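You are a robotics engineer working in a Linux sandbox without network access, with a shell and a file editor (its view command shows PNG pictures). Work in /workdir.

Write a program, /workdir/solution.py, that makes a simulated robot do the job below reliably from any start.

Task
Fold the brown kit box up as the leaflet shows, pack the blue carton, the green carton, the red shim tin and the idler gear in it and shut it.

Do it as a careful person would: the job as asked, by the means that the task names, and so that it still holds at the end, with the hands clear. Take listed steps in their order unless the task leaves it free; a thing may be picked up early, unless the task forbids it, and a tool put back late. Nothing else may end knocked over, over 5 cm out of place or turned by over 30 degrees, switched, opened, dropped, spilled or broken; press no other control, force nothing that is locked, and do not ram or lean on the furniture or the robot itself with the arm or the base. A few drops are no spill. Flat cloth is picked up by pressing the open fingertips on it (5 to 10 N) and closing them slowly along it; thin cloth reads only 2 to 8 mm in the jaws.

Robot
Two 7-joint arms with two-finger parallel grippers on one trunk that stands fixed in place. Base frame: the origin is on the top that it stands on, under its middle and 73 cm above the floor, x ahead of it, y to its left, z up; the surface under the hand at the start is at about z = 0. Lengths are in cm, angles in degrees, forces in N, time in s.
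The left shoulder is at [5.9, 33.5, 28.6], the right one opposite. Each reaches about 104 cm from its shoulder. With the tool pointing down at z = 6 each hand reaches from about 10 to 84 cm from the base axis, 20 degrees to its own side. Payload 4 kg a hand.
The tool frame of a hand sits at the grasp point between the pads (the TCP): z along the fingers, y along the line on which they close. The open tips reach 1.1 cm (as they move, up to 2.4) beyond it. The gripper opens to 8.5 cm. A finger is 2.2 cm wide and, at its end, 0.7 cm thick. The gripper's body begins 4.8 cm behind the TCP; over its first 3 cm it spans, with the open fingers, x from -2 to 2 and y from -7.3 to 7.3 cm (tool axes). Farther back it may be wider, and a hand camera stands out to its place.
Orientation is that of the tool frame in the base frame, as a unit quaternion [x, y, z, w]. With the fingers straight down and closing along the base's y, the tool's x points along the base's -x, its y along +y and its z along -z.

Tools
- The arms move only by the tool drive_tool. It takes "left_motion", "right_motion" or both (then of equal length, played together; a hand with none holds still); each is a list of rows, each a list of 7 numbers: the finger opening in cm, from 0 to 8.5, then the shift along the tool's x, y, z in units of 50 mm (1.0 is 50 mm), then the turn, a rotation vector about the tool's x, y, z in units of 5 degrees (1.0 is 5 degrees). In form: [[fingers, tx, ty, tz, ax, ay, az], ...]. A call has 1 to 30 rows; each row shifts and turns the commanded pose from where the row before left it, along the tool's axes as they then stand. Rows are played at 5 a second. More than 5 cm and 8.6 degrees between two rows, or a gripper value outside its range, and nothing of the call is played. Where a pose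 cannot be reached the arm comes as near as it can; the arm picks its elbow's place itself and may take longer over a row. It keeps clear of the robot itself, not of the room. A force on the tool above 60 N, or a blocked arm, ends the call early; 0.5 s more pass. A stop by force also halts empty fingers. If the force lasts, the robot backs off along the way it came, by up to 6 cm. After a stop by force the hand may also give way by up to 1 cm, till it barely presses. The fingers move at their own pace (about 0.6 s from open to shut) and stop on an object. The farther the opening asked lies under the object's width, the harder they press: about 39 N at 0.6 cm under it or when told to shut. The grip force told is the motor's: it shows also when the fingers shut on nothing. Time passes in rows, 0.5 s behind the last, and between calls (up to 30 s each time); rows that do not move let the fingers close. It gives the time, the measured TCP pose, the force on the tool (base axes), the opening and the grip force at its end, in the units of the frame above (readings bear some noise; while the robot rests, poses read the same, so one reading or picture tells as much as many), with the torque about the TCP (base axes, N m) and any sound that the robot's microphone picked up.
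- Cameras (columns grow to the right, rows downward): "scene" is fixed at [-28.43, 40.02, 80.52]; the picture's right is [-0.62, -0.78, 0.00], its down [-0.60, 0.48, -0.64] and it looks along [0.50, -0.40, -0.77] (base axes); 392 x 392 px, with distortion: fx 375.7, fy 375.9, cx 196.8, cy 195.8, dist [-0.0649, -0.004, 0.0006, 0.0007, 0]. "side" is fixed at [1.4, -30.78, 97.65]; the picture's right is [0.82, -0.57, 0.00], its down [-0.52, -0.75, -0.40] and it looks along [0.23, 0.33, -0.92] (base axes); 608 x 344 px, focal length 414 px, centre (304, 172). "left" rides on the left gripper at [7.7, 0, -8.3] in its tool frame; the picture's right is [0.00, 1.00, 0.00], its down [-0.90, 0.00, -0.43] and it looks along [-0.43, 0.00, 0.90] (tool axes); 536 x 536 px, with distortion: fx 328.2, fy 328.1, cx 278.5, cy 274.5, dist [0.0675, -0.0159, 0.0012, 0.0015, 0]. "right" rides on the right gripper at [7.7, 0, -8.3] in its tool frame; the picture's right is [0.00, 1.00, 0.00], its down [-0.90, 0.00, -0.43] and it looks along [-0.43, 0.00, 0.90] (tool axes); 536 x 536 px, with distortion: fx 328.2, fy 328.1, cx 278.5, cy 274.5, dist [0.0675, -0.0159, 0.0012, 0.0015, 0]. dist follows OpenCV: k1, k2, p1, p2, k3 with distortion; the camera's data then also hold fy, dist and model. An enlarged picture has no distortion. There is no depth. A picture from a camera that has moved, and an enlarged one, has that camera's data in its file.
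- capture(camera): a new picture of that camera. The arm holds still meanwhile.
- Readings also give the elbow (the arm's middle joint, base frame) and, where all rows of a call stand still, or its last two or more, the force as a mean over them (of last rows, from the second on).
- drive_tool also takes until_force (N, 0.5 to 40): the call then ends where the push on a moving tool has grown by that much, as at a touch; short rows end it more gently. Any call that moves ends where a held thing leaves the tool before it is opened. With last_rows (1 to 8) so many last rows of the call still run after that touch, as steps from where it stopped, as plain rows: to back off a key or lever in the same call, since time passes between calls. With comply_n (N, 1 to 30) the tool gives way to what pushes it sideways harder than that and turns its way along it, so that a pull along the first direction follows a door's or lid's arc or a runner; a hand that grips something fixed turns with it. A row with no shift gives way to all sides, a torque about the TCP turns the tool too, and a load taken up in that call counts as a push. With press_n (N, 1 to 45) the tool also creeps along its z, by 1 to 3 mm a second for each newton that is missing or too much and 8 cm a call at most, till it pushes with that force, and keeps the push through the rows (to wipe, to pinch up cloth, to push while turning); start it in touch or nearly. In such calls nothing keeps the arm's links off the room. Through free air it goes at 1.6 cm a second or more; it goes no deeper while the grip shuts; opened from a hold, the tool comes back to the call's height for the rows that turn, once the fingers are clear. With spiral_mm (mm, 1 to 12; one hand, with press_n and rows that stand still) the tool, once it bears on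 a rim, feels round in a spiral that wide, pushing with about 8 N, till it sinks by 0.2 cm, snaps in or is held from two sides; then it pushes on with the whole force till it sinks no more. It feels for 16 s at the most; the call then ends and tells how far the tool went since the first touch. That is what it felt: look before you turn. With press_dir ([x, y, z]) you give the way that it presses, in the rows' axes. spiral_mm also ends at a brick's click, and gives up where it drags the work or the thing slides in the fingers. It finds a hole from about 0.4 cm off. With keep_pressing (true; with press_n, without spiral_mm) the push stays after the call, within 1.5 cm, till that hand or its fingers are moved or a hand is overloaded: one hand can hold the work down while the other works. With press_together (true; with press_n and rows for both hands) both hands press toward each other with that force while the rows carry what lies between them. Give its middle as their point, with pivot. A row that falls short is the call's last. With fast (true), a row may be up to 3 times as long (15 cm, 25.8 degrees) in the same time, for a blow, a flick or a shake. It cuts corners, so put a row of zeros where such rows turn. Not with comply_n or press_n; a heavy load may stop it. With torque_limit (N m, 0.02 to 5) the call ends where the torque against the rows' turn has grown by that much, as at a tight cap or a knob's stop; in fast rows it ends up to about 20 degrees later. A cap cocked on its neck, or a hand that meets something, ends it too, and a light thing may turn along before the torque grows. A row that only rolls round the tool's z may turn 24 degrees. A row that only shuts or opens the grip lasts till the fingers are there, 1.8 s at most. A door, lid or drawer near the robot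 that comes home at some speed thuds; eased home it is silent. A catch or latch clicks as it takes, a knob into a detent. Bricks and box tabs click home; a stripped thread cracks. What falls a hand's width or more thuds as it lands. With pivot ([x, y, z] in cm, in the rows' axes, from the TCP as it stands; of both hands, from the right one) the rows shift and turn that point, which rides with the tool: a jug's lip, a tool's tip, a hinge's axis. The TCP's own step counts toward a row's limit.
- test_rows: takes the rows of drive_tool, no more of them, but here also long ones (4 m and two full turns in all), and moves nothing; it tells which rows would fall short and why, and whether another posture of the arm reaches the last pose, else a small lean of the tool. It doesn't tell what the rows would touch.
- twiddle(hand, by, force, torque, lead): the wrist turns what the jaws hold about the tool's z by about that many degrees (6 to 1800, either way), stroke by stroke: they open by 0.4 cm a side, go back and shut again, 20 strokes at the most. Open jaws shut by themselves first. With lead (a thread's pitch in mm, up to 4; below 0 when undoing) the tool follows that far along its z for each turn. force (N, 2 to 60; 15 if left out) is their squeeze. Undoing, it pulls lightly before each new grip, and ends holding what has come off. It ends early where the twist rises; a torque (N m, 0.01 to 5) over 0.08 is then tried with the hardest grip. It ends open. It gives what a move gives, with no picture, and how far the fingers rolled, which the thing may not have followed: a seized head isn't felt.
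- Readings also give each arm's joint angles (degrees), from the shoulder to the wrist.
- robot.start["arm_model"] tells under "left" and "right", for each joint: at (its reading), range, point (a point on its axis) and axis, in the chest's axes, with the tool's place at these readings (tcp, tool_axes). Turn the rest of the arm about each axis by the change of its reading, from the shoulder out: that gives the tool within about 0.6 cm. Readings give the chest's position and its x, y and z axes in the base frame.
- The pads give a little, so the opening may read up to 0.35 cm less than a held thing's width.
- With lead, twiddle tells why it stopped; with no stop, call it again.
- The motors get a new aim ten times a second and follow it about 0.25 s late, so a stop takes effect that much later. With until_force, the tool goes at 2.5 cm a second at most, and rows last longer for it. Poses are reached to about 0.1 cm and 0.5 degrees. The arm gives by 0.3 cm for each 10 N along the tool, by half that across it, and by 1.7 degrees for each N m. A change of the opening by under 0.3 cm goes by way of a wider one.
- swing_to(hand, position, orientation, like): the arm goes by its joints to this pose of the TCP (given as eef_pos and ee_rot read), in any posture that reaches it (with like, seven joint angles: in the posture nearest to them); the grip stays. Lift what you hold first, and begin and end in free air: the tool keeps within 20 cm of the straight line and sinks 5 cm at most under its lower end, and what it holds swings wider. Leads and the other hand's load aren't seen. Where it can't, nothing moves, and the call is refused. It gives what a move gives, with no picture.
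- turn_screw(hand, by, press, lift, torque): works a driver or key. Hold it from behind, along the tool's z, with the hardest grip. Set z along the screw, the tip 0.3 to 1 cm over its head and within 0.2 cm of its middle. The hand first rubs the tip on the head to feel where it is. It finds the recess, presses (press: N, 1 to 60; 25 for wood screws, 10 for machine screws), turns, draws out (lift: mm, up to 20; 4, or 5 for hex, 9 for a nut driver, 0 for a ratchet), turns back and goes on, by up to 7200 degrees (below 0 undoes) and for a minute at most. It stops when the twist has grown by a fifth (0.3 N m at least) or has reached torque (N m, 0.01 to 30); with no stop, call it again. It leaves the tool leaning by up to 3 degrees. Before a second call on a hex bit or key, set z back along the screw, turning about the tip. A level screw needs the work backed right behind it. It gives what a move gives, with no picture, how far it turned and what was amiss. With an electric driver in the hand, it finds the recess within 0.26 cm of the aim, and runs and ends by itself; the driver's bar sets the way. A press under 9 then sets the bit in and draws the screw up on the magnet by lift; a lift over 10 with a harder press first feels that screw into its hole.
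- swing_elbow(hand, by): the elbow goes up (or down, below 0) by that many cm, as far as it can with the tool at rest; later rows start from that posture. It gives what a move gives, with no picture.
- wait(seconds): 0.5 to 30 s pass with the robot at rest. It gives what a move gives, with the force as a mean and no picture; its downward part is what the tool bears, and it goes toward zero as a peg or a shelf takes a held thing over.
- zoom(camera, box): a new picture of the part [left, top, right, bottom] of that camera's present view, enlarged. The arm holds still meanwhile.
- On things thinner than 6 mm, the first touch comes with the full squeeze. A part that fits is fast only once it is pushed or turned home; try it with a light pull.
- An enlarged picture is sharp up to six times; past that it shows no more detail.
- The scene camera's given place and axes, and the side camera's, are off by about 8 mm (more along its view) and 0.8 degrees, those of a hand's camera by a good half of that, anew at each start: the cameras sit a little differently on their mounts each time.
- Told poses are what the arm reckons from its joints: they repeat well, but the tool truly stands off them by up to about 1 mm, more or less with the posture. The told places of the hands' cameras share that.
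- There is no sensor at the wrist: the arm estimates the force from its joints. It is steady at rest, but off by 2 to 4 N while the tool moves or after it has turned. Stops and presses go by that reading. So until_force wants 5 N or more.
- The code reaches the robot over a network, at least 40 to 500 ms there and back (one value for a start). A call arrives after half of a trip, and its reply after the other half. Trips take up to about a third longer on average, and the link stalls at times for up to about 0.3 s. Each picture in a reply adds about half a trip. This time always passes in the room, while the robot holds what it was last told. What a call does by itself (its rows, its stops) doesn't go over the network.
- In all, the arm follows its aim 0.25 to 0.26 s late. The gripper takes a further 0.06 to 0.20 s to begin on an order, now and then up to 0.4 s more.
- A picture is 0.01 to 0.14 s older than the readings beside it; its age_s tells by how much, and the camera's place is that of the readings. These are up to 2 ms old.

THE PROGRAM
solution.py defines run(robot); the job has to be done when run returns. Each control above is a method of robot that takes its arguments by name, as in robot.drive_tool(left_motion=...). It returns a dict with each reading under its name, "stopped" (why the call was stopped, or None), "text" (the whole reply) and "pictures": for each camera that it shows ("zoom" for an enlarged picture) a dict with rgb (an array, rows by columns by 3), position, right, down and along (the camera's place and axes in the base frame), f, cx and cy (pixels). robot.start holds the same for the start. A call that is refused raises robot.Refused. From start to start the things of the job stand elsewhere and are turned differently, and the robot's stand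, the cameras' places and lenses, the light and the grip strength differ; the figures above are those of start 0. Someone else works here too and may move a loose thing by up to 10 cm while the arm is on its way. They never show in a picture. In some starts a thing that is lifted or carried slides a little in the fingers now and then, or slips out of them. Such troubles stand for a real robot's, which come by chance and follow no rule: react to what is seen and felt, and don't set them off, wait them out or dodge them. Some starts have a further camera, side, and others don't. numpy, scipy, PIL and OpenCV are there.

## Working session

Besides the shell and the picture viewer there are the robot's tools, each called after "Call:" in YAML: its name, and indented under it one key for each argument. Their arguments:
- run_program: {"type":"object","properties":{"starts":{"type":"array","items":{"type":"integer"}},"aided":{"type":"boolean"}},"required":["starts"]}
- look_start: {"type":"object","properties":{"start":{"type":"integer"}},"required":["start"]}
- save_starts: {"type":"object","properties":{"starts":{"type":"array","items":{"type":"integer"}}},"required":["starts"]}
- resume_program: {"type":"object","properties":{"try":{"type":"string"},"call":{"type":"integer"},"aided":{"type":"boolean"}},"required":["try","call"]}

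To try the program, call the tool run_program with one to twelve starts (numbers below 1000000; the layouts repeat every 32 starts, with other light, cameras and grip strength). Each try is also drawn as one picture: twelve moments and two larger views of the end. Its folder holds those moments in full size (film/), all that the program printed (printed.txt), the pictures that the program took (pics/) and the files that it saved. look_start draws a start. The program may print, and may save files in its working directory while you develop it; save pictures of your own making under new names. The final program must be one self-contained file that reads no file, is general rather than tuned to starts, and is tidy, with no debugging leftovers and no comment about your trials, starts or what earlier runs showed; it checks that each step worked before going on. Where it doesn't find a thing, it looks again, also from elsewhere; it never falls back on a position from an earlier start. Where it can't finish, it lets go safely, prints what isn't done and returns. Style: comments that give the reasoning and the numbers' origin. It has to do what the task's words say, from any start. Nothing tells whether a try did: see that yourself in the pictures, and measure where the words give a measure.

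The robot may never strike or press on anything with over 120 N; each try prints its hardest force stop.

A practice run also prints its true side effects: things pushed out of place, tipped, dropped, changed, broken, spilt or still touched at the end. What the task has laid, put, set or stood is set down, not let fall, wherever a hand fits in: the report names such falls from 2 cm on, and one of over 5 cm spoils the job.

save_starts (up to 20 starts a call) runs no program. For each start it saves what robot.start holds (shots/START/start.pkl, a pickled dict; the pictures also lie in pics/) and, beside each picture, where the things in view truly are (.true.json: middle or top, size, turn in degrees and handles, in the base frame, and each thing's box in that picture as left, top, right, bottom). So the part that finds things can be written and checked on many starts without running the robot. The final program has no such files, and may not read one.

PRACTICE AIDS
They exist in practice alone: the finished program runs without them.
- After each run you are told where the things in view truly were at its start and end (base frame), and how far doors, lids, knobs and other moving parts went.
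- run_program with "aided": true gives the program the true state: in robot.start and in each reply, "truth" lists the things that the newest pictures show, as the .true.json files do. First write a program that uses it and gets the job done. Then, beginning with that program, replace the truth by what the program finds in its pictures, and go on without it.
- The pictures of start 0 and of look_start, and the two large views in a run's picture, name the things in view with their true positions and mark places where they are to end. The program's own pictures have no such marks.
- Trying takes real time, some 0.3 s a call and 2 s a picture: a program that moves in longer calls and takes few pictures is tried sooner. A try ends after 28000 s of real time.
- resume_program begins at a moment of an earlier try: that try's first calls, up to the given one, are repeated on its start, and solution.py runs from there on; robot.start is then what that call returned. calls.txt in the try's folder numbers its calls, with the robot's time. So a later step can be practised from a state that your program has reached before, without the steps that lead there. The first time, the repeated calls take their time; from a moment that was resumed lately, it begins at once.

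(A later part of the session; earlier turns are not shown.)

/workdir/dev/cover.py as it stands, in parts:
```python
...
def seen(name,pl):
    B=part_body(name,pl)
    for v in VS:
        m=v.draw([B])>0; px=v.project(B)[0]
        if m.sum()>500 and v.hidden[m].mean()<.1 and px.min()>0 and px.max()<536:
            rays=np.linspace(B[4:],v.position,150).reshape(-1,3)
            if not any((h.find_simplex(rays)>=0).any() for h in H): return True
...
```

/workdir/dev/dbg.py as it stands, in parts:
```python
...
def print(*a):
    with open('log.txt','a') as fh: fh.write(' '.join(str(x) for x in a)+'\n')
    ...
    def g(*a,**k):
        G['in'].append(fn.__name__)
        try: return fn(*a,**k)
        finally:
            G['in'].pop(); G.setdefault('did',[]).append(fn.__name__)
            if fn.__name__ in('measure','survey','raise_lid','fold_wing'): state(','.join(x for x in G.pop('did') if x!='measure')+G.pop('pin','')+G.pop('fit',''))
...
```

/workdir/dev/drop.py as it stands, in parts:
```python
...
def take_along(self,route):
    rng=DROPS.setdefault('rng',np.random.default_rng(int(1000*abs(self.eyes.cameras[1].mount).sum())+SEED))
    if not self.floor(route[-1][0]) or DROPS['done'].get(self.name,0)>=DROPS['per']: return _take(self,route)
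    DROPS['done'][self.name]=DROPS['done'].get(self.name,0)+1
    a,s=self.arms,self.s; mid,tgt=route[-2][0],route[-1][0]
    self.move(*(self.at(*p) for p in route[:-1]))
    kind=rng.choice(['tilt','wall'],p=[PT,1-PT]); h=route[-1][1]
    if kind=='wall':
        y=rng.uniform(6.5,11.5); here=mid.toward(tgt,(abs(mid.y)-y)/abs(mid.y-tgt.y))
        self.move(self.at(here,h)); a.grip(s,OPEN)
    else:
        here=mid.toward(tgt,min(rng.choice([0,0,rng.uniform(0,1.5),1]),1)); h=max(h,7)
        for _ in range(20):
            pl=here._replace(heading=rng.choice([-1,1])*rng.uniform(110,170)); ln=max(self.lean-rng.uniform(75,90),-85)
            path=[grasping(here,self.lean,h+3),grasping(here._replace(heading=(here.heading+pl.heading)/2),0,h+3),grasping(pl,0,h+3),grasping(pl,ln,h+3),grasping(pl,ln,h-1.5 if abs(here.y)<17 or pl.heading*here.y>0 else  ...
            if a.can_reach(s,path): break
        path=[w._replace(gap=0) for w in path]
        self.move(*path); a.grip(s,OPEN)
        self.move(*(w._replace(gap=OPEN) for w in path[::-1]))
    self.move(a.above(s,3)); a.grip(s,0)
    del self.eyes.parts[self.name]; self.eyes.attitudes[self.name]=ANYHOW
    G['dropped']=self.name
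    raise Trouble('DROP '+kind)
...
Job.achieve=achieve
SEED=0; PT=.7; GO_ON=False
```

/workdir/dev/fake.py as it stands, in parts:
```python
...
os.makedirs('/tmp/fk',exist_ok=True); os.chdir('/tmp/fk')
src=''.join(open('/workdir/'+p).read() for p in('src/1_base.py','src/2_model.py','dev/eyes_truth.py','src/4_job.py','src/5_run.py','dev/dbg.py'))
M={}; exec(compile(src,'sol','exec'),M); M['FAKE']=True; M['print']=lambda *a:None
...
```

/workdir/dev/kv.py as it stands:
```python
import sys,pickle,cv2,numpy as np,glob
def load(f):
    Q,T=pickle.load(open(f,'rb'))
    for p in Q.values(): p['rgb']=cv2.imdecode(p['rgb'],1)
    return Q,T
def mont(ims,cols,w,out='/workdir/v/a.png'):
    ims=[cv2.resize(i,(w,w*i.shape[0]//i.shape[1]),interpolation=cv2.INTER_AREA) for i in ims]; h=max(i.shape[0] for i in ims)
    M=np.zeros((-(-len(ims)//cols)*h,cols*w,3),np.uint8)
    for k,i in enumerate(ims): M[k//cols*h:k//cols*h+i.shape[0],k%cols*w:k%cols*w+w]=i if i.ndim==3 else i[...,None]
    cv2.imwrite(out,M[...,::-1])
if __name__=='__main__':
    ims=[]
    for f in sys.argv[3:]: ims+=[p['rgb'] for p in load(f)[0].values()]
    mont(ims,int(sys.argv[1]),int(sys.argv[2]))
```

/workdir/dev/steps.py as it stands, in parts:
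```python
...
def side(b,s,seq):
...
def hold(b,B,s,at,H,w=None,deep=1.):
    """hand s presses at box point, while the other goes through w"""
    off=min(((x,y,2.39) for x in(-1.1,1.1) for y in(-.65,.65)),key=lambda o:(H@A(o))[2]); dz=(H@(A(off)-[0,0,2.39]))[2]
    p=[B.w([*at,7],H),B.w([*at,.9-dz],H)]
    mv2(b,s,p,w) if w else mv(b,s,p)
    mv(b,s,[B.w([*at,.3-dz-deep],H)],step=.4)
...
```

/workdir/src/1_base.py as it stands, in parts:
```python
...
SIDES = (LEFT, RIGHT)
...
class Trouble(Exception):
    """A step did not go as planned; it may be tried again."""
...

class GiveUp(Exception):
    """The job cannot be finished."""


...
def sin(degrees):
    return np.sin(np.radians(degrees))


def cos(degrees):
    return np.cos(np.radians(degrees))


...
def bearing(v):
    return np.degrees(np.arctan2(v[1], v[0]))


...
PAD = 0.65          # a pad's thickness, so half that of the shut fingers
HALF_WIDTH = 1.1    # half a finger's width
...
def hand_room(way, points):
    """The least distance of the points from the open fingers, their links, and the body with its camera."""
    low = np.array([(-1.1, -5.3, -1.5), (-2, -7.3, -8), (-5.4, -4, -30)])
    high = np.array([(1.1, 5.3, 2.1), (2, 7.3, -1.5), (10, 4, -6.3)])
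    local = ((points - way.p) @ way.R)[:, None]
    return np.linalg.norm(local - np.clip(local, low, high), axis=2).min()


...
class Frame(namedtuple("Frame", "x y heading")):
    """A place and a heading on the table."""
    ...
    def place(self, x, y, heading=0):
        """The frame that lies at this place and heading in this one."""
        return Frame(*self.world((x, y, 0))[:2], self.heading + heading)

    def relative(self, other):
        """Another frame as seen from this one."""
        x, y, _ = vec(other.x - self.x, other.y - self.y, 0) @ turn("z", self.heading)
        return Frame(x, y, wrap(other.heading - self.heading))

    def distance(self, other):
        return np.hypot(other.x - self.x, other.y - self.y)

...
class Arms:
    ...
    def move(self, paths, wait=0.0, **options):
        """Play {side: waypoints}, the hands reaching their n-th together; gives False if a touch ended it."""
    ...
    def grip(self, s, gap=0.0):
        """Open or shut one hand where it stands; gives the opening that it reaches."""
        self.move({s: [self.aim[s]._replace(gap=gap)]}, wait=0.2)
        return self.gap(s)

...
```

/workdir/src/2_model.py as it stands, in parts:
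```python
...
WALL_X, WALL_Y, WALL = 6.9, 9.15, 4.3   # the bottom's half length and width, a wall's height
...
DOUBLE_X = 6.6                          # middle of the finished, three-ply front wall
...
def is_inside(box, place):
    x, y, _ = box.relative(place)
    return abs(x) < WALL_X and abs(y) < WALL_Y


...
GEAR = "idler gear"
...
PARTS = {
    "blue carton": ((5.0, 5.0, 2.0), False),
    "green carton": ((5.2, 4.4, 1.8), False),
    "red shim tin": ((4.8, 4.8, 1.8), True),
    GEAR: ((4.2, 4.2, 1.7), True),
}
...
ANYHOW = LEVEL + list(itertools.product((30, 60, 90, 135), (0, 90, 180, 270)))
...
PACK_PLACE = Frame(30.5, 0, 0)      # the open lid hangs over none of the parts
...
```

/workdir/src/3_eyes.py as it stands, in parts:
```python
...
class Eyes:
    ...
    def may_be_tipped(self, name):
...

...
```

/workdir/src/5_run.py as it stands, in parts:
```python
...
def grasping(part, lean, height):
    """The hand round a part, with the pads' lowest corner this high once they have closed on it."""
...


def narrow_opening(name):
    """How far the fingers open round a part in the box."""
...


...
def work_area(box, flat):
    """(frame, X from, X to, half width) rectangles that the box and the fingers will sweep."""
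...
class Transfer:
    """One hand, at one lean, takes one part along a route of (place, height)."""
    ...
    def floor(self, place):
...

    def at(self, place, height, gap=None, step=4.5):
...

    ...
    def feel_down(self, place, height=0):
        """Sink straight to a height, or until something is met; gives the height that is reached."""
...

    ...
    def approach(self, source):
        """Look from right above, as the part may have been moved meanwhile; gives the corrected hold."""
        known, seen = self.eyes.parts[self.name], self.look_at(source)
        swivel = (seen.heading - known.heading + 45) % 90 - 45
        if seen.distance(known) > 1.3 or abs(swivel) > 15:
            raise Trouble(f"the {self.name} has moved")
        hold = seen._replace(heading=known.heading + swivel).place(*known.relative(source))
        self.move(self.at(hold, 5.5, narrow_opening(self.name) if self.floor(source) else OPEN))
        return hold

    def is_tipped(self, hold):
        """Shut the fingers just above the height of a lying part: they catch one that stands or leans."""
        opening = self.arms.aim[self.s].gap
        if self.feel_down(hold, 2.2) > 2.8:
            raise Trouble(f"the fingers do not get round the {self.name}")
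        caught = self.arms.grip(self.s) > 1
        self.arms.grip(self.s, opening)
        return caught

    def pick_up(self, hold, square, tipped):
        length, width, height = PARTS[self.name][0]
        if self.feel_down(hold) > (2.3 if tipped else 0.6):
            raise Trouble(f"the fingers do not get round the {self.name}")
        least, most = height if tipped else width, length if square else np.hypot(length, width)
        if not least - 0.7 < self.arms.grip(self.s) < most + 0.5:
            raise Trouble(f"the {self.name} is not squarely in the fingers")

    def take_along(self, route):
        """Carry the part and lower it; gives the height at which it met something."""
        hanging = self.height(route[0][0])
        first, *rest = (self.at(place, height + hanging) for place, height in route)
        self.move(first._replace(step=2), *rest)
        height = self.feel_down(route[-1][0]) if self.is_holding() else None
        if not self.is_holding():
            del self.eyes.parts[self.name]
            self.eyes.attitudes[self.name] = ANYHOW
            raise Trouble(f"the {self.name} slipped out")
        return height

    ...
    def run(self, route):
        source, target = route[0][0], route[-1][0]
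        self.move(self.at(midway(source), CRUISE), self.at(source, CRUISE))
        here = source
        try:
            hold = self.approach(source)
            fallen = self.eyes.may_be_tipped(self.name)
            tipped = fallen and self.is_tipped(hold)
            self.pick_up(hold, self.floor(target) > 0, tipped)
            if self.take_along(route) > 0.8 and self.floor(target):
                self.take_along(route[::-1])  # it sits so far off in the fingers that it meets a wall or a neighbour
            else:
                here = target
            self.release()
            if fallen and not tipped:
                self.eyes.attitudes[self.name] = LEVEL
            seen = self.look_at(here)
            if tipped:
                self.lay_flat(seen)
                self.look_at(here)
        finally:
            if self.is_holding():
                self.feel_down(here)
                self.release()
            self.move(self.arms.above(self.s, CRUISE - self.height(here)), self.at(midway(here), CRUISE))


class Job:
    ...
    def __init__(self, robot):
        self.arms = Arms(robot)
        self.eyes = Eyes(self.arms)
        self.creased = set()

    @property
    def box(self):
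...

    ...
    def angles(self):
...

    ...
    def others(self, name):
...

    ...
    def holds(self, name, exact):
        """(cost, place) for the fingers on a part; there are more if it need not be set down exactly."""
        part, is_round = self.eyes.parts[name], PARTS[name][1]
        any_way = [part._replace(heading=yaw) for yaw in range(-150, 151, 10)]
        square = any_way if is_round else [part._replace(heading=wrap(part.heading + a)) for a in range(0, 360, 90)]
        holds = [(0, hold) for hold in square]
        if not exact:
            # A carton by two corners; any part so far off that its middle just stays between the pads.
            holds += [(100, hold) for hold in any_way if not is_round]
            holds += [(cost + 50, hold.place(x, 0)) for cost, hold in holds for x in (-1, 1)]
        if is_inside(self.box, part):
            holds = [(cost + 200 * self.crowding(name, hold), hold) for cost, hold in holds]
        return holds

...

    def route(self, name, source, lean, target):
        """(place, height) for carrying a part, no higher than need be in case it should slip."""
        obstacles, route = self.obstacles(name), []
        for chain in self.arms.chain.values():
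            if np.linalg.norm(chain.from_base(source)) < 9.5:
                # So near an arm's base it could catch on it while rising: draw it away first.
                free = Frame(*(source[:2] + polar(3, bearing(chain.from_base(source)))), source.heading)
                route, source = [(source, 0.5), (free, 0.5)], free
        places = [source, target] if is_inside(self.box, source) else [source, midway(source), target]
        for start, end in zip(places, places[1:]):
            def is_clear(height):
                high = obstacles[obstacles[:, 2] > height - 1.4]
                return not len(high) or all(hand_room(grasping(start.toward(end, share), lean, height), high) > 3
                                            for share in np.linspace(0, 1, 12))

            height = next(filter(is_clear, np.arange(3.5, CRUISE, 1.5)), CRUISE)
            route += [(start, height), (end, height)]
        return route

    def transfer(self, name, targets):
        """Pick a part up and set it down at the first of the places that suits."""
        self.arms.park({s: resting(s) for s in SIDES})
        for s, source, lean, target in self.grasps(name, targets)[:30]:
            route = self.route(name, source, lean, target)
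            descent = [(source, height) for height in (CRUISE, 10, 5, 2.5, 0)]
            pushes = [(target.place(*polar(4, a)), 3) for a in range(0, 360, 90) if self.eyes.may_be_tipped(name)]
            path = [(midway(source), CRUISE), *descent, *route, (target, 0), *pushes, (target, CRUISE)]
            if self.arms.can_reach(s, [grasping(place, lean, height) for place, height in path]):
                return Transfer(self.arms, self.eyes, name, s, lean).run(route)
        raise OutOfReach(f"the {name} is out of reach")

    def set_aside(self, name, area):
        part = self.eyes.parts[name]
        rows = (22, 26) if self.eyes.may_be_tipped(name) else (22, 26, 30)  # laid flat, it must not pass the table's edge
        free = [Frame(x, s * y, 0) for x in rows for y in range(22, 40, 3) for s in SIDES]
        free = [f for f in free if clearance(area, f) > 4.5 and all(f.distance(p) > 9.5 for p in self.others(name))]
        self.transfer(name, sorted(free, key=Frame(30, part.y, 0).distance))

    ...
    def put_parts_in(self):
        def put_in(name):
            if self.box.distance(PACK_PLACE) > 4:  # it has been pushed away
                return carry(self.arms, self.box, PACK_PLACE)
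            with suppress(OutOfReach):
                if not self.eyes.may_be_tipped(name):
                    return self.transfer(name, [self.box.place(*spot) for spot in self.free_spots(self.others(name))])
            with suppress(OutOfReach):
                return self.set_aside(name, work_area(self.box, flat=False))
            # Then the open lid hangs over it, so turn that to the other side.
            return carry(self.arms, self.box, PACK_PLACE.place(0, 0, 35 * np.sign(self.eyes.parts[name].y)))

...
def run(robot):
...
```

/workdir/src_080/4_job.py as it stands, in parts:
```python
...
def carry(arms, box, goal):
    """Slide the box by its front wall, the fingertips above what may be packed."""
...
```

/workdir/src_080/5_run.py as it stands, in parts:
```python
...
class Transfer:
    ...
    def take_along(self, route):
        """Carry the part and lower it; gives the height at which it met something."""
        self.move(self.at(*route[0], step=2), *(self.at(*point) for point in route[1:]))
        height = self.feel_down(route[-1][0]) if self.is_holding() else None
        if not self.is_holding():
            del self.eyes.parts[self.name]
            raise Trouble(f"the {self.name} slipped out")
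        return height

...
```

```bash
cd /workdir && ls shots | wc -l; cat dev/layouts.py | head -30; python3 - <<'E'
import json,glob
names=set()
import numpy as np
P=[]
for f in sorted(glob.glob('shots/*/pics/*scene.true.json')):
    T=json.load(open(f))
    T=T if isinstance(T,list) else T.get('things',T)
    for t in T:
        names.add(t['name'])
        if t['name'] in('blue carton','green carton','red shim tin','idler gear'): P.append(t['centre'][:2])
print(names)
P=np.array(P); print(len(P),P.min(0),P.max(0)); print(np.sort(abs(P[:,1]))[-12:])
E
cat dev/vis.py
```

```text
32
LAYOUTS={0: {'blue carton': (5.7, 23.5, -67.0), 'green carton': (17.5, 19.4, 111.0), 'red shim tin': (20.4, -21.4, 103.0), 'idler gear': (30.2, -24.5, -14.0), 'brown kit box': (15.1, -2.5, -196.0)}, 1: {'blue carton': (32.2, -21.8, -76.0), 'green carton': (21.0, -35.4, 38.0), 'red shim tin': (32.6, 23.2, -24.0), 'idler gear': (24.2, 24.5, -17.0), 'brown kit box': (23.2, 0.2, -7.0)}, 2: {'blue carton': (3.8, -17.4, -28.0), 'green carton': (30.6, -24.2, -129.0), 'red shim tin': (26.6, 31.8, 59.0), 'idler gear': (32.9, 23.0, 106.0), 'brown kit box': (22.3, 0.8, -34.0)}, 3: {'blue carton': (17.6, 28.1, -168.0), 'green carton': (32.5, 18.8, -95.0), 'red shim tin': (17.3, -27.6, -1.0), 'idler gear': (23.3, -14.8, -122.0), 'brown kit box': (16.4, 1.2, -178.0)}, 4: {'blue carton': (8.2, -19.6, 155.0), 'green carton': (21.2, -26.9, 117.0), 'red shim tin': (16.2, 24.9, -127.0), 'idler gear': (32.0, 32.4, -112.0), 'brown kit box': (17.2, 3.5, -36.0)}, 5: {'blue carton': (26.4, -20.5, -8.0), 'green carton': (20.2, -34.4, 173.0), 'red shim tin': (29.9, 25.8, 73.0), 'idler gear': (18.6, 24.3, -168.0), 'brown kit box': (21.7, 2.9, -5.0)}, 6: {'blue carton': (26.3, -24.2, -150.0), 'green carton': (16.2,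 -19.1, -9.0), 'red shim tin': (19.0, 40.1, 144.0), 'idler gear': (16.2, 24.0, 72.0), 'brown kit box': (21.3, 6.9, 27.0)}, 7: {'blue carton': (35.2, -20.1, 27.0), 'green carton': (23.6, -30.5, -146.0), 'red shim tin': (29.3, 23.1, 43.0), 'idler gear': (19.9, 20.2, 143.0), 'brown kit box': (19.3, -0.8, -3.0)}, 8: {'blue carton': (18.3, -19.4, -120.0), 'green carton': (27.8, -21.5, 135.0), 'red shim tin': (16.4, 31.6, -37.0), 'idler gear': (13.5, 21.3, -60.0), 'brown kit box': (21.9, 2.2, 21.0)}, 9: {'blue carton': (36.7, -13.2, -58.0), 'green carton': (26.5, -24.9, -163.0), 'red shim tin': (25.1, 35.2, 176.0), 'idler gear': (21.2, 21.8, 155.0), 'brown kit box': (25.7, 3.5, 13.0)}, 10: {'blue carton': (30.8, -18.4, -50.0), 'green carton': (11.0, -22.6, 148.0), 'red shim tin': (33.1, 19.8, -100.0), 'idler gear': (24.4, 21.4, -47.0), 'brown kit box': (24.1, 2.4, -2.0)}, 11: {'blue carton': (30.6, -28.5, -157.0), 'green carton': (9.3, -15.0, -42.0), 'red shim tin': (27.8, 22.2, -34.0), 'idler gear': (0.2, 20.5, -34.0), 'brown kit box': (25.6, 2.9, -8.0)}, 12: {'blue carton': (35.3, -24.2, 86.0), 'green carton': (22.9, -30.9, 80.0), 'red shim tin': (21.6, 17.3, -125.0), 'idler gear': (16.3, 26.4, 111.0), 'brown kit box': (21.7, -7.4, 29.0)}, 13: {'blue carton': (28.7, -22.1, -47.0), 'green carton': (11.2, -19.0, 162.0), 'red shim tin': (31.6, 29.0, -112.0), 'idler gear': (23.5, 24.6, 50.0), 'brown kit box': (24.2, 5.0, 19.0)}, 14: {'blue carton': (26.3, -18.2, 170.0), 'green carton': (18.5, -27.6, -107.0), 'red shim tin': (35.7, 21.9, 135.0), 'idler gear': (27.1, 23.0, 162.0), 'brown kit box': (20.9, 4.0, 2.0)}, 15: {'blue carton': (0.0, -18.7, -8.0), 'green carton': (18.8, -15.9, -5.0), 'red shim tin': (27.6, 26.1, -165.0), 'idler gear': (15.2, 35.5, -25.0), 'brown kit box':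 (21.8, 3.6, 8.0)}, 16: {'blue carton': (28.7, -37.3, -131.0), 'green carton': (0.4, -21.8, 123.0), 'red shim tin': (3.5, 22.0, 160.0), 'idler gear': (14.3, 16.0, 162.0), 'brown kit box': (21.2, -3.4, 2.0)}, 17: {'blue carton': (25.3, 24.0, -40.0), 'green carton': (16.6, 31.6, 161.0), 'red shim tin': (19.0, -23.0, -34.0), 'idler gear': (27.3, -15.6, 107.0), 'brown kit box': (14.5, 6.6, -183.0)}, 18: {'blue carton': (26.0, -28.5, -41.0), 'green carton': (18.4, -20.0, -146.0), 'red shim tin': (19.7, 28.6, 144.0), 'idler gear': (34.7, 26.7, 112.0), 'brown kit box': (18.1, 2.9, 13.0)}, 19: {'blue carton': (34.4, -22.8, -80.0), 'green carton': (9.2, -23.5, -107.0), 'red shim tin': (22.4, 35.3, 36.0), 'idler gear': (21.1, 22.9, -113.0), 'brown kit box': (20.6, -1.6, -32.0)}, 20: {'blue carton': (6.3, -17.8, 63.0), 'green carton': (18.0, -27.7, -80.0), 'red shim tin': (21.4, 23.1, 88.0), 'idler gear': (36.5, 32.3, -84.0), 'brown kit box': (21.6, 5.4, 28.0)}, 21: {'blue carton': (31.4, -21.3, -91.0), 'green carton': (26.8, -28.9, -34.0), 'red shim tin': (29.7, 21.4, -155.0), 'idler gear': (22.7, 30.9, 160.0), 'brown kit box': (18.8, -0.8, -17.0)}, 22: {'blue carton': (32.7, -19.1, -15.0), 'green carton': (20.2, -21.1, -126.0), 'red shim tin': (31.5, 25.6, 62.0), 'idler gear': (12.4, 25.2, 132.0), 'brown kit box': (23.6, 2.4, 6.0)}, 23: {'blue carton': (27.2, -29.9, 62.0), 'green carton': (14.6, -29.2, 101.0), 'red shim tin': (26.8, 23.3, 110.0), 'idler gear': (10.4, 22.8, 31.0), 'brown kit box': (17.9, 0.1, 23.0)}, 24: {'blue carton': (31.1, -20.8, 138.0), 'green carton': (13.0, -24.7, -179.0), 'red shim tin': (35.0, 23.1, -24.0), 'idler gear': (30.7, 31.6, -172.0), 'brown kit box': (19.6, 4.0, 32.0)}, 25: {'blue carton': (26.1, -29.7, 64.0), 'green carton': (-0.1, -23.8, 98.0),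 'red shim tin': (18.1, 18.5, 104.0), 'idler gear': (7.8, 15.0, -94.0), 'brown kit box': (21.2, -4.7, -8.0)}, 26: {'blue carton': (28.5, -28.8, -161.0), 'green carton': (25.1, -18.1, -145.0), 'red shim tin': (20.0, 34.2, 7.0), 'idler gear': (28.6, 20.2, 145.0), 'brown kit box': (23.6, 1.4, -6.0)}, 27: {'blue carton': (12.3, -24.2, 84.0), 'green carton': (30.9, -31.0, 8.0), 'red shim tin': (10.1, 18.1, 17.0), 'idler gear': (28.8, 16.7, 26.0), 'brown kit box': (25.5, -4.3, -18.0)}, 28: {'blue carton': (0.7, -17.4, 55.0), 'green carton': (13.1, -22.6, -67.0), 'red shim tin': (20.4, 21.4, -125.0), 'idler gear': (24.0, 30.1, 26.0), 'brown kit box': (24.5, -0.6, -34.0)}, 29: {'blue carton': (26.0, -25.8, 0.0), 'green carton': (17.7, -18.9, 44.0), 'red shim tin': (34.1, 27.4, 35.0), 'idler gear': (30.6, 35.8, -81.0), 'brown kit box': (22.5, 0.5, 5.0)}, 30: {'blue carton': (26.1, -23.5, -50.0), 'green carton': (14.9, -26.7, 32.0), 'red shim tin': (18.8, 22.3, 95.0), 'idler gear': (31.4, 20.5, -54.0), 'brown kit box': (22.5, -3.1, 4.0)}, 31: {'blue carton': (17.8, -17.1, 82.0), 'green carton': (8.0, -22.8, -4.0), 'red shim tin': (28.8, 34.9, 161.0), 'idler gear': (22.3, 24.4, -35.0), 'brown kit box': (25.8, 4.0, 2.0)}}
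{'brown kit box right back ear', 'leaflet', 'brown kit box left back ear', 'brown kit box', 'brown kit box inside', 'idler gear', 'brown kit box left side', 'blue carton', 'red shim tin', 'brown kit box inner wall', 'brown kit box wall top', 'brown kit box right front ear', 'brown kit box right side', 'green carton', 'brown kit box lid flap', 'brown kit box lid', 'brown kit box back wall', 'brown kit box right lid wing', 'door lever', 'brown kit box left lid wing', 'brown kit box front wall', 'brown kit box left front ear'}
128 [ -0.1 -37.3] [36.7 40.1]
[32.3 32.4 34.2 34.4 34.9 35.2 35.3 35.4 35.5 35.8 37.3 40.1]
import sys,glob,time,os; sys.path.insert(0,'/workdir/dev')
from kv import *
exec(''.join(open('/workdir/src/'+p).read() for p in('1_base.py','2_model.py','3_eyes.py')))
np.set_printoptions(precision=2,suppress=True,linewidth=170)
def V(f,mounts):
    Q,T=load(f); return [View(Q[HAND[s]],mounts[s]) for s in SIDES if HAND[s] in Q],T
def overlay(v,rgb,bodies,col=(0,255,0)):
    for c in cv2.findContours(v.draw(bodies),cv2.RETR_LIST,cv2.CHAIN_APPROX_NONE)[0]: cv2.polylines(rgb,[c],True,col,1)
    return rgb
def show(v):
    L=v.light+5.1; r=L+v.warm/2-v.green/3; b=L-v.warm/2-v.green/3; g=L+v.green*2/3
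    im=np.exp(np.dstack([r,g,b]))*np.where(v.hidden,.6,1)[...,None]; return np.ascontiguousarray(im.clip(0,255).astype(np.uint8))
def err(b,T): return np.array([b.x-T[0][0],b.y-T[0][1],wrap(b.heading-T[0][2])])
FLATA={k:0 for k in PANELS}

def cams(d):
    m=pickle.load(open(d+'/mount.p','rb')); C={s:Camera() for s in SIDES}
    for s in SIDES: C[s].mount[:]=m[s]
    for f in sorted(glob.glob(d+'/k*.pkl'))[:2]: V(f,C)
    return C
```

```bash
cd /workdir && cp -r src src_bak_0700 && python3 - <<'E'
import re
p='src/5_run.py'; s=open(p).read()
def rep(a,b):
    global s
    assert s.count(a)==1,(s.count(a),a)
    s=s.replace(a,b)
rep('''        swivel = (seen.heading - known.heading + 45) % 90 - 45
''','''        swivel = 0 if PARTS[self.name][1] else (seen.heading - known.heading + 45) % 90 - 45
''')
rep('''        opening = self.arms.aim[self.s].gap
        if self.feel_down(hold, 2.2) > 2.8:
            raise Trouble(f"the fingers do not get round the {self.name}")
        caught = self.arms.grip(self.s) > 1
        self.arms.grip(self.s, opening)
        return caught
''','''        opening, height = self.arms.aim[self.s].gap, self.feel_down(hold, 2.2)
        caught = self.arms.grip(self.s) > 1
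        self.arms.grip(self.s, opening)
        if height > 2.8 and not caught:
            raise BadHold(f"the fingers do not get round the {self.name}")
        return caught
''')
rep('''    def pick_up(self, hold, square, tipped):
        length, width, height = PARTS[self.name][0]
        if self.feel_down(hold) > (2.3 if tipped else 0.6):
            raise Trouble(f"the fingers do not get round the {self.name}")
        least, most = height if tipped else width, length if square else np.hypot(length, width)
        if not least - 0.7 < self.arms.grip(self.s) < most + 0.5:
            raise Trouble(f"the {self.name} is not squarely in the fingers")
''','''    def grasp(self, hold, square, tipped):
        """Shut the fingers on the part, as low as they get; gives that height."""
        length, width, thickness = PARTS[self.name][0]
        height = self.feel_down(hold)
        if height > 0.6 and not tipped:
            raise BadHold(f"the fingers do not get round the {self.name}")
        least, most = thickness if tipped else width, length if square else np.hypot(length, width)
        if not least - 0.7 < self.arms.grip(self.s) < most + 0.5:
            raise BadHold(f"the {self.name} is not squarely in the fingers")
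        return height
''')
rep('''        hanging = self.height(route[0][0])
        first, *rest = (self.at(place, height + hanging) for place, height in route)
        self.move(first._replace(step=2), *rest)
''','''        self.move(self.at(*route[0], step=2), *(self.at(*point) for point in route[1:]))
''')
rep('''            self.pick_up(hold, self.floor(target) > 0, tipped)
''','''            hanging = self.grasp(hold, self.floor(target) > 0, tipped)
            route = [(place, height + hanging) for place, height in route]
''')
rep('''        self.creased = set()
''','''        self.creased, self.bad_holds = set(), []
''')
a=s.index('        if is_inside(self.box, part):\n            holds = [(cost + 200')
b=s.index('    def route(self')
s=s[:a]+'''
        def failures(hold):
            return sum(hold.distance(bad) < 1.5 and abs(sin(hold.heading - bad.heading)) < 0.4 for bad in self.bad_holds)

        return [(cost + 300 * failures(hold), hold) for cost, hold in holds]

    def crowding(self, name, hold, lean):
        """By how much, in the box, the fingers' backs would overlap the walls and their tips the other parts."""
        half, slant = narrow_opening(name) / 2, WALL * sin(lean) / cos(lean)
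        backs = [self.box.relative(hold.place(x + shift, s * (half + 1.9)))
                 for x in (-HALF_WIDTH, HALF_WIDTH) for shift in (0, slant) for s in SIDES]
        overlaps = [max(abs(x) - DOUBLE_X, abs(y) - WALL_Y) for x, y, _ in backs]
        overlaps += [3.5 - hold.place(0, s * (half + PAD)).distance(part) for part in self.others(name) for s in SIDES]
        return max(0, *overlaps)

    def suits(self, s, place, lean):
        """Whether a hand at this place keeps its wrist away from both shoulders and from the trunk."""
        chain, other = self.arms.chain[s], self.arms.chain[-s]
        wrist = chain.wrist(grasping(place, lean, 0))
        return (25.5 < np.linalg.norm(wrist - chain.shoulder) < 69 and wrist[0] > -12
                and np.linalg.norm((wrist - other.shoulder)[:2]) > 17 and np.linalg.norm(wrist[:2]) > 11)

    def grasps(self, name, targets):
        """Ways to take a part to one of `targets` without brushing anything, the most upright first.

        Near an arm's base only a leaning hand, or the other arm, can reach.  The hand leans
        about its closing line only, so that both pads stay level on the low part.
        """
        packing = any(is_inside(self.box, target) for target in targets)
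        holds = self.holds(name, exact=packing)
        obstacles = np.concatenate([self.obstacles(name)] + [self.arms.chain[s].base for s in SIDES])
        options = []
        for s, lean in itertools.product(SIDES, (0, -12, 12, -24, 24, 32)):
            # In the box the hand may lean far only away from the nearer wall.
            usable = [target for target in targets if self.suits(s, target, lean)
                      and (not packing or -24 <= lean * np.sign(self.box.relative(target).x) <= 12)]
            for cost, source in holds:
                if not usable or not self.suits(s, source, lean):
                    continue
                if is_inside(self.box, source):
                    cost += 200 * self.crowding(name, source, lean)
                elif min(hand_room(grasping(source, lean, z), obstacles) for z in (0, 4, 8, 12)) <= 0.3:
                    continue
                wrist = self.arms.chain[s].wrist(grasping(source, lean, 0))
                cost += abs(lean) + 0.1 * abs(source.heading - bearing(wrist - self.arms.chain[s].shoulder) / 2)
                if s * source.y < 0:
                    cost += 20 + 2 * max(0, 14 - wrist[0])
                options.append((cost, s, source, lean, usable[0]))
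        return [option[1:] for option in sorted(options)]

'''+s[b:]
rep('''                return Transfer(self.arms, self.eyes, name, s, lean).run(route)
''','''                try:
                    return Transfer(self.arms, self.eyes, name, s, lean).run(route)
                except BadHold:
                    self.bad_holds.append(source)
                    raise
''')
rep('''        rows = (22, 26) if self.eyes.may_be_tipped(name) else (22, 26, 30)  # laid flat, it must not pass the table's edge
        free = [Frame(x, s * y, 0) for x in rows for y in range(22, 40, 3) for s in SIDES]
''','''        margin = 4 * self.eyes.may_be_tipped(name)  # pushed over, it must not pass the table's edge
        free = [Frame(x - margin, s * y, 0) for x in (22, 26, 30) for y in range(22, 41, 3) for s in SIDES]
''')
rep('''            with suppress(OutOfReach):
                return self.set_aside(name, work_area(self.box, flat=False))
            # Then the open lid hangs over it, so turn that to the other side.
            return carry(self.arms, self.box, PACK_PLACE.place(0, 0, 35 * np.sign(self.eyes.parts[name].y)))
''','''            with suppress(OutOfReach):
                return self.set_aside(name, work_area(self.box, flat=False))
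            # Then the open lid hangs over it, so turn that to the other side.
            return carry(self.arms, self.box, PACK_PLACE.place(0, 0, 35 * np.sign(self.eyes.parts[name].y)))
''')
open(p,'w').write(s)
p='src/1_base.py'; s=open(p).read()
rep('''class GiveUp(''','''class BadHold(Trouble):
    """The fingers could not take a part where they tried."""


class GiveUp(''')
open(p,'w').write(s)
E
sed -n '/def holds/,/def crowding/p' src/5_run.py; cat dev/cover.py | head -50
```

```text
    def holds(self, name, exact):
        """(cost, place) for the fingers on a part; there are more if it need not be set down exactly."""
        part, is_round = self.eyes.parts[name], PARTS[name][1]
        any_way = [part._replace(heading=yaw) for yaw in range(-150, 151, 10)]
        square = any_way if is_round else [part._replace(heading=wrap(part.heading + a)) for a in range(0, 360, 90)]
        holds = [(0, hold) for hold in square]
        if not exact:
            # A carton by two corners; any part so far off that its middle just stays between the pads.
            holds += [(100, hold) for hold in any_way if not is_round]
            holds += [(cost + 50, hold.place(x, 0)) for cost, hold in holds for x in (-1, 1)]

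        def failures(hold):
            return sum(hold.distance(bad) < 1.5 and abs(sin(hold.heading - bad.heading)) < 0.4 for bad in self.bad_holds)

        return [(cost + 300 * failures(hold), hold) for cost, hold in holds]

    def crowding(self, name, hold, lean):
import sys,glob,pickle,json; sys.path.insert(0,'/workdir/dev')
from kv import *
exec(''.join(open(p).read() for p in sorted(glob.glob('/workdir/src/[1-5]_*.py'))))
class R: pass
r=R(); r.start=pickle.load(open('/workdir/shots/0/start.pkl','rb'))
j=Job(r); e=j.eyes; e.box=PACK_PLACE
e.angles.update({'front':89,'top':84,'inner':95,'back':40,'lid':0,'flap':45})
for s in SIDES: e.angles.update({(k,s):a for k,a in(('side',89),('front ear',89),('back ear',89),('wing',95))})
pic=load(sorted(glob.glob('/workdir/runs/071_start62/k*'))[0])[0]; pic=list(pic.values())[0]
def view(w):
    p=dict(pic,position=w.p+w.R@vec(7.7,0,-8.3),right=w.R@vec(0,1,0),down=w.R@vec(-.9,0,-.43),along=w.R@vec(-.43,0,.9)); return View(p,Camera())
VS=[view(w) for ws in [e.stations(e.box)]+[e.lookout(*l) for l in e.LOOKOUTS] for w in ws.values()]
solids=[b.reshape(-1,3) for b in slabs(e.box,e.angles).values()]+[np.array([(*(polar(4.7,a)+(6,s*33)),z) for a in range(0,360,30) for z in(0,30)]) for s in SIDES]
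from scipy.spatial import Delaunay
H=[Delaunay(b) for b in solids]
def seen(name,pl):
    B=part_body(name,pl)
    for v in VS:
        m=v.draw([B])>0; px=v.project(B)[0]
        if m.sum()>500 and v.hidden[m].mean()<.1 and px.min()>0 and px.max()<536:
            rays=np.linspace(B[4:],v.position,150).reshape(-1,3)
            if not any((h.find_simplex(rays)>=0).any() for h in H): return True
P=[]
for f in glob.glob('/workdir/shots/*/pics/*scene.true.json'):
    T=json.load(open(f)); T=T if isinstance(T,list) else T.get('things',[])
    P+=[t['centre'][:2] for t in T if t['name'] in PARTS]
P=np.array(P); P[:,1]=-abs(P[:,1]); print(len(P))
name='green carton'
print('    '+''.join(f'{y:3d}' for y in range(-46,-5,2)))
for x in range(44,-7,-2):
    o=''
    for y in range(-46,-5,2):
        d=np.linalg.norm(P-(x,y),axis=1)
        if d.min()>10: o+='   '; continue
        if np.hypot(x-6,y+33)<7 or np.hypot(x,y)<8.5 or (20<x<40 and y>-12): o+='  #'; continue
        n=k=0
        for h in (0,30,60):
            e.parts={name:Frame(x,y,h)}
            a=bool(j.grasps(name,j.spots())); n+=a; k+=a or bool(j.grasps(name,[Frame(xx,s*25,0) for xx in(22,30) for s in SIDES]))
        o+=' '+(' ' if seen(name,Frame(x,y,20)) else '?')+('.' if n==3 else 'a' if k==3 else str(k))
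    print(f'{x:3d} '+o)
```

```bash
cd /workdir && sed -i 's/^SEED=0; PT=.7; GO_ON=False/SEED=0; PT=.55; GO_ON=False/' dev/drop.py && python3 - <<'E'
p='/workdir/dev/drop.py'; s=open(p).read()
s=s.replace("y=rng.uniform(6.5,11.5)","y=rng.uniform(5,11.5)")
open(p,'w').write(s)
E
./mk dev/drop.py && python3 - <<'E'
import sys,glob,pickle,time
exec(''.join(open(p).read() for p in sorted(glob.glob('/workdir/src/[1-5]_*.py'))))
class R: pass
r=R(); r.start=pickle.load(open('/workdir/shots/0/start.pkl','rb'))
j=Job(r); e=j.eyes; e.box=PACK_PLACE
e.angles.update({'front':89,'top':84,'inner':95,'back':40,'lid':0,'flap':45})
for s in SIDES: e.angles.update({(k,s):a for k,a in(('side',89),('front ear',89),('back ear',89),('wing',95))})
e.parts={'green carton':PACK_PLACE.place(-.5,-1.1,20),'blue carton':Frame(28.7,-22.1,-47),'red shim tin':Frame(31.6,29,0),GEAR:Frame(23.5,24.6,0)}
e.attitudes['green carton']=ANYHOW
def tr(name,T):
    t=time.time(); g=j.grasps(name,T); print(len(T),len(g),time.time()-t)
    for o in g[:6]: print(o[0],np.round(o[1],1),o[2],o[3],j.crowding(name,o[1],o[2]))
j.transfer=tr
j.set_aside('green carton',work_area(e.box,False))
E
```

```text
(no output)
```

```bash
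cd /workdir && echo 'true' >> mk && ./mk dev/drop.py; cat > dev/gtest.py <<'E'
import sys,glob,pickle,time
exec(''.join(open(p).read() for p in sorted(glob.glob('/workdir/src/[1-5]_*.py'))))
class R: pass
r=R(); r.start=pickle.load(open('/workdir/shots/0/start.pkl','rb'))
j=Job(r); e=j.eyes; e.box=PACK_PLACE
e.angles.update({'front':89,'top':84,'inner':95,'back':40,'lid':0,'flap':45})
for s in SIDES: e.angles.update({(k,s):a for k,a in(('side',89),('front ear',89),('back ear',89),('wing',95))})
e.parts={'green carton':PACK_PLACE.place(-.5,-1.1,20),'blue carton':Frame(28.7,-22.1,-47),'red shim tin':Frame(31.6,29,0),GEAR:Frame(23.5,24.6,0)}
e.attitudes['green carton']=ANYHOW
def tr(name,T):
    t=time.time(); g=j.grasps(name,T); print(len(T),len(g),time.time()-t)
    for o in g[:6]: print(o[0],np.round(o[1],1),o[2],o[3],j.crowding(name,o[1],o[2]))
j.transfer=tr
j.set_aside('green carton',work_area(e.box,False))
E
python3 dev/gtest.py; tail -3 mk
```

```text
22 608 0.20691871643066406
-1 [30.  -1.1 20. ] 12 Frame(x=26, y=-34, heading=0) 0
-1 [ 30.   -1.1 110. ] 12 Frame(x=26, y=-34, heading=0) 0
-1 [ 30.   -1.1 -70. ] 12 Frame(x=26, y=-34, heading=0) 0
-1 [30.  -1.1 20. ] 24 Frame(x=18, y=-22, heading=0) 0
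-1 [  30.    -1.1 -160. ] 12 Frame(x=26, y=-34, heading=0) 0
-1 [ 30.   -1.1 110. ] 24 Frame(x=18, y=-22, heading=0) 0
if [ "$1" = final ]; then cat src/[1-5]_*.py > solution.py; else cat src/[1-5]_*.py dev/dbg.py $1 > solution.py; fi
python3 -m py_compile solution.py; python3 -m pyflakes solution.py 2>/dev/null
true
```

Call:
run_program:
  starts: [33,34,36,37,38,39,40,41,42,43,44,114]
  aided: true

```text
start 33: the program ran to its end; ended at 669 s after 348 calls; force stops 0; side effects: green carton was let fall 3 cm into its place; picture: runs/082_start33/film.png
truly, at the start (base frame, cm): brown kit box middle [23.2, 0.2, 0.2], turned 83.0 degrees; blue carton middle [32.2, -21.8, 1.0], turned -76.0 degrees; brown kit box inside top [23.1, 0.3, 0.3], turned 83.0 degrees; green carton middle [21.0, -35.4, 0.9], turned 38.0 degrees; red shim tin middle [32.6, 23.2, 0.9], turned -24.0 degrees; idler gear middle [24.2, 24.5, 0.9], turned -17.0 degrees; brown kit box right front ear middle [33.8, 10.3, 0.2], turned to -0.0 degrees (shut 90.0, open 0.0); brown kit box left front ear middle [31.1, -12.1, 0.2], turned to -0.0 degrees (shut 90.0, open 0.0); brown kit box inner wall middle [37.1, -1.5, 0.2], turned to 0.0 degrees (shut 90.0, open 0.0); brown kit box wall top middle [34.7, -1.2, 0.2], turned to -0.0 degrees (shut 90.0, open 0.0); brown kit box right side middle [24.6, 11.5, 0.2], turned to 0.0 degrees (shut 90.0, open 0.0); brown kit box front wall middle [32.2, -0.9, 0.2], turned to -0.0 degrees (shut 90.0, open 0.0); brown kit box left side middle [21.8, -11.0, 0.2], turned to 0.0 degrees (shut 90.0, open 0.0); brown kit box right back ear middle [15.7, 12.6, 0.2], turned to 0.0 degrees (shut 90.0, open 0.0)
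truly, at the end (base frame, cm): brown kit box middle [30.4, 0.1, 0.2], turned 90.0 degrees; blue carton middle [32.2, -21.8, 1.0], turned -76.0 degrees; brown kit box inside top [30.2, 0.1, 0.3], turned 90.0 degrees; green carton middle [28.4, -7.5, 2.5], turned -2.0 degrees; red shim tin middle [32.6, 23.2, 0.9], turned -24.0 degrees; idler gear middle [24.2, 24.5, 0.9], turned -17.0 degrees; brown kit box right front ear middle [37.0, 6.6, 2.4], turned to 89.5 degrees (shut 90.0, open 0.0); brown kit box left front ear middle [37.0, -6.4, 2.4], turned to 89.5 degrees (shut 90.0, open 0.0); brown kit box right side middle [30.4, 9.3, 2.3], turned to 88.8 degrees (shut 90.0, open 0.0); brown kit box left side middle [30.4, -9.1, 2.3], turned to 88.8 degrees (shut 90.0, open 0.0); brown kit box wall top middle [37.0, 0.1, 4.5], turned to 83.1 degrees (shut 90.0, open 0.0); brown kit box inner wall middle [36.6, 0.1, 2.4], turned to 95.9 degrees (shut 90.0, open 0.0); brown kit box front wall middle [37.3, 0.1, 2.3], turned to 89.4 degrees (shut 90.0, open 0.0); brown kit box right back ear middle [23.8, 6.9, 2.3], turned to 89.4 degrees (shut 90.0, open 0.0); brown kit box left back ear middle [23.7, -6.7, 2.3], turned to 88.2 degrees (shut 90.0, open 0.0); brown kit box right lid wing middle [16.1, 8.6, 8.4], turned to 95.9 degrees (shut 90.0, open 0.0)
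truly, parts that move: brown kit box right front ear turns from 90 (shut) to 0 (open) degrees: -0 at the start, -68.3 to 159.4 on the way, 89.5 at the end; brown kit box left front ear turns from 90 (shut) to 0 (open) degrees: -0 at the start, -68.2 to 157.8 on the way, 89.5 at the end; brown kit box inner wall turns from 90 (shut) to 0 (open) degrees: 0 at the start, 0 to 111 on the way, 95.9 at the end; brown kit box wall top turns from 90 (shut) to 0 (open) degrees: -0 at the start, -0 to 97.7 on the way, 83.1 at the end; brown kit box right side turns from 90 (shut) to 0 (open) degrees: 0 at the start, 0 to 157.6 on the way, 88.8 at the end; brown kit box front wall turns from 90 (shut) to 0 (open) degrees: -0 at the start, -0 to 90.7 on the way, 89.4 at the end; brown kit box left side turns from 90 (shut) to 0 (open) degrees: 0 at the start, 0 to 157.6 on the way, 88.8 at the end; brown kit box right back ear turns from 90 (shut) to 0 (open) degrees: 0 at the start, -68.2 to 164 on the way, 89.4 at the end

start 34: the program ran to its end; ended at 357 s after 170 calls; force stops 0; side effects: none; picture: runs/082_start34/film.png
truly, at the start (base frame, cm): brown kit box middle [22.3, 0.8, 0.2], turned 56.0 degrees; blue carton middle [3.8, -17.4, 1.0], turned -28.0 degrees; brown kit box inside top [22.2, 0.9, 0.3], turned 56.0 degrees; green carton middle [30.6, -24.2, 0.9], turned -129.0 degrees; red shim tin middle [26.6, 31.8, 0.9], turned 59.0 degrees; idler gear middle [32.9, 23.0, 0.9], turned 106.0 degrees; brown kit box inner wall middle [33.9, -7.1, 0.2], turned to 0.0 degrees (shut 90.0, open 0.0); brown kit box wall top middle [31.9, -5.7, 0.2], turned to -0.0 degrees (shut 90.0, open 0.0); brown kit box front wall middle [29.8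, -4.3, 0.2], turned to -0.0 degrees (shut 90.0, open 0.0); brown kit box right front ear middle [36.4, 4.9, 0.2], turned to -0.0 degrees (shut 90.0, open 0.0); brown kit box left front ear middle [23.6, -13.8, 0.2], turned to -0.0 degrees (shut 90.0, open 0.0); brown kit box right side middle [28.7, 10.1, 0.2], turned to 0.0 degrees (shut 90.0, open 0.0); brown kit box left side middle [16.0, -8.6, 0.2], turned to 0.0 degrees (shut 90.0, open 0.0); brown kit box right back ear middle [21.2, 15.2, 0.2], turned to 0.0 degrees (shut 90.0, open 0.0); brown kit box back wall middle [14.8, 5.9, 0.2], turned to -0.0 degrees (shut 90.0, open 0.0); brown kit box right lid wing middle [13.3, 19.4, 0.2], turned to 0.0 degrees (shut 90.0, open 0.0)
truly, at the end (base frame, cm): brown kit box middle [30.7, -0.2, 0.2], turned 90.0 degrees; blue carton middle [10.6, -23.4, 1.0], turned -33.0 degrees; brown kit box inside top [30.5, -0.2, 0.3], turned 90.0 degrees; green carton middle [30.6, -24.2, 0.9], turned -129.0 degrees; red shim tin middle [26.6, 31.8, 0.9], turned 59.0 degrees; idler gear middle [32.9, 23.0, 0.9], turned 106.0 degrees; brown kit box left front ear middle [37.3, -6.6, 2.3], turned to 89.5 degrees (shut 90.0, open 0.0); brown kit box left side middle [30.7, -9.3, 2.3], turned to 89.4 degrees (shut 90.0, open 0.0); brown kit box wall top middle [37.3, -0.1, 4.5], turned to 86.4 degrees (shut 90.0, open 0.0); brown kit box right front ear middle [37.2, 6.3, 2.3], turned to 89.5 degrees (shut 90.0, open 0.0); brown kit box right side middle [30.6, 9.0, 2.3], turned to 89.4 degrees (shut 90.0, open 0.0); brown kit box left lid wing middle [16.5, -8.8, 8.6], turned to 94.4 degrees (shut 90.0, open 0.0); brown kit box inner wall middle [36.9, -0.1, 2.4], turned to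 92.6 degrees (shut 90.0, open 0.0); brown kit box front wall middle [37.6, -0.1, 2.3], turned to 89.3 degrees (shut 90.0, open 0.0); brown kit box left back ear middle [24.0, -6.9, 2.3], turned to 86.4 degrees (shut 90.0, open 0.0); brown kit box right back ear middle [24.1, 6.6, 2.3], turned to 90.3 degrees (shut 90.0, open 0.0)
truly, parts that move: brown kit box inner wall turns from 90 (shut) to 0 (open) degrees: 0 at the start, 0 to 110.3 on the way, 92.6 at the end; brown kit box wall top turns from 90 (shut) to 0 (open) degrees: -0 at the start, -0 to 97.6 on the way, 86.4 at the end; brown kit box front wall turns from 90 (shut) to 0 (open) degrees: -0 at the start, -0 to 90.7 on the way, 89.3 at the end; brown kit box right front ear turns from 90 (shut) to 0 (open) degrees: -0 at the start, -68.2 to 161.8 on the way, 89.5 at the end; brown kit box left front ear turns from 90 (shut) to 0 (open) degrees: -0 at the start, -72.8 to 157.7 on the way, 89.5 at the end; brown kit box right side turns from 90 (shut) to 0 (open) degrees: 0 at the start, -0.1 to 157.6 on the way, 89.4 at the end; brown kit box left side turns from 90 (shut) to 0 (open) degrees: 0 at the start, 0 to 159 on the way, 89.4 at the end; brown kit box right back ear turns from 90 (shut) to 0 (open) degrees: 0 at the start, -68.2 to 166.8 on the way, 90.3 at the end

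start 36: the program ran to its end; ended at 430 s after 207 calls; force stops 0; side effects: none; picture: runs/082_start36/film.png
truly, at the start (base frame, cm): brown kit box middle [17.2, 3.5, 0.2], turned 54.0 degrees; blue carton middle [8.2, -19.6, 1.0], turned 155.0 degrees; brown kit box inside top [17.0, 3.6, 0.3], turned 54.0 degrees; green carton middle [21.2, -26.9, 0.9], turned 117.0 degrees; red shim tin middle [16.2, 24.9, 0.9], turned -127.0 degrees; idler gear middle [32.0, 32.4, 0.9], turned -112.0 degrees; brown kit box inner wall middle [28.6, -4.7, 0.2], turned to 0.0 degrees (shut 90.0, open 0.0); brown kit box wall top middle [26.6, -3.2, 0.2], turned to -0.0 degrees (shut 90.0, open 0.0); brown kit box right front ear middle [31.3, 7.3, 0.2], turned to -0.0 degrees (shut 90.0, open 0.0); brown kit box front wall middle [24.6, -1.8, 0.2], turned to -0.0 degrees (shut 90.0, open 0.0); brown kit box right side middle [23.8, 12.7, 0.2], turned to 0.0 degrees (shut 90.0, open 0.0); brown kit box left front ear middle [18.2, -11.1, 0.2], turned to -0.0 degrees (shut 90.0, open 0.0); brown kit box right back ear middle [16.4, 17.9, 0.2], turned to 0.0 degrees (shut 90.0, open 0.0)
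truly, at the end (base frame, cm): brown kit box middle [30.3, -0.2, 0.2], turned 90.0 degrees; blue carton middle [8.2, -19.6, 1.0], turned 155.0 degrees; brown kit box inside top [30.2, -0.2, 0.3], turned 90.0 degrees; green carton middle [21.2, -26.9, 0.9], turned 117.0 degrees; red shim tin middle [-18.2, 27.2, 2.4], turned -135.0 degrees; idler gear middle [32.0, 32.4, 0.9], turned -112.0 degrees; brown kit box left lid wing middle [16.1, -8.8, 8.4], turned to 95.9 degrees (shut 90.0, open 0.0); brown kit box right lid wing middle [15.9, 8.3, 8.4], turned to 95.7 degrees (shut 90.0, open 0.0); brown kit box left side middle [30.4, -9.3, 2.3], turned to 89.7 degrees (shut 90.0, open 0.0); brown kit box right side middle [30.3, 9.0, 2.3], turned to 90.0 degrees (shut 90.0, open 0.0); brown kit box left back ear middle [23.7, -6.9, 2.3], turned to 88.3 degrees (shut 90.0, open 0.0); brown kit box right back ear middle [23.7, 6.5, 2.3], turned to 89.4 degrees (shut 90.0, open 0.0); brown kit box lid flap middle [10.1, -0.3, 12.8], turned to 45.0 degrees (shut 90.0, open 0.0); brown kit box lid middle [15.2, -0.3, 7.0], turned to 0.1 degrees (shut 90.0, open 0.0); brown kit box left front ear middle [37.0, -6.6, 2.3], turned to 89.5 degrees (shut 90.0, open 0.0); brown kit box right front ear middle [36.9, 6.3, 2.3], turned to 89.5 degrees (shut 90.0, open 0.0)
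truly, parts that move: brown kit box inner wall turns from 90 (shut) to 0 (open) degrees: 0 at the start, 0 to 108.4 on the way, 89.4 at the end; brown kit box wall top turns from 90 (shut) to 0 (open) degrees: -0 at the start, -0.1 to 97.5 on the way, 89.7 at the end; brown kit box right front ear turns from 90 (shut) to 0 (open) degrees: -0 at the start, -68.7 to 160.7 on the way, 89.5 at the end; brown kit box front wall turns from 90 (shut) to 0 (open) degrees: -0 at the start, -0 to 90.7 on the way, 89.3 at the end; brown kit box right side turns from 90 (shut) to 0 (open) degrees: 0 at the start, -0.1 to 157.7 on the way, 90 at the end; brown kit box left front ear turns from 90 (shut) to 0 (open) degrees: -0 at the start, -69.7 to 161 on the way, 89.5 at the end; brown kit box right back ear turns from 90 (shut) to 0 (open) degrees: 0 at the start, -68.6 to 163.8 on the way, 89.4 at the end; brown kit box right lid wing turns from 90 (shut) to 0 (open) degrees: 0 at the start, 0 to 172 on the way, 95.7 at the end

start 37: the program ran to its end; ended at 652 s after 356 calls; force stops 0; side effects: green carton was let fall 2 cm into its place; picture: runs/082_start37/film.png
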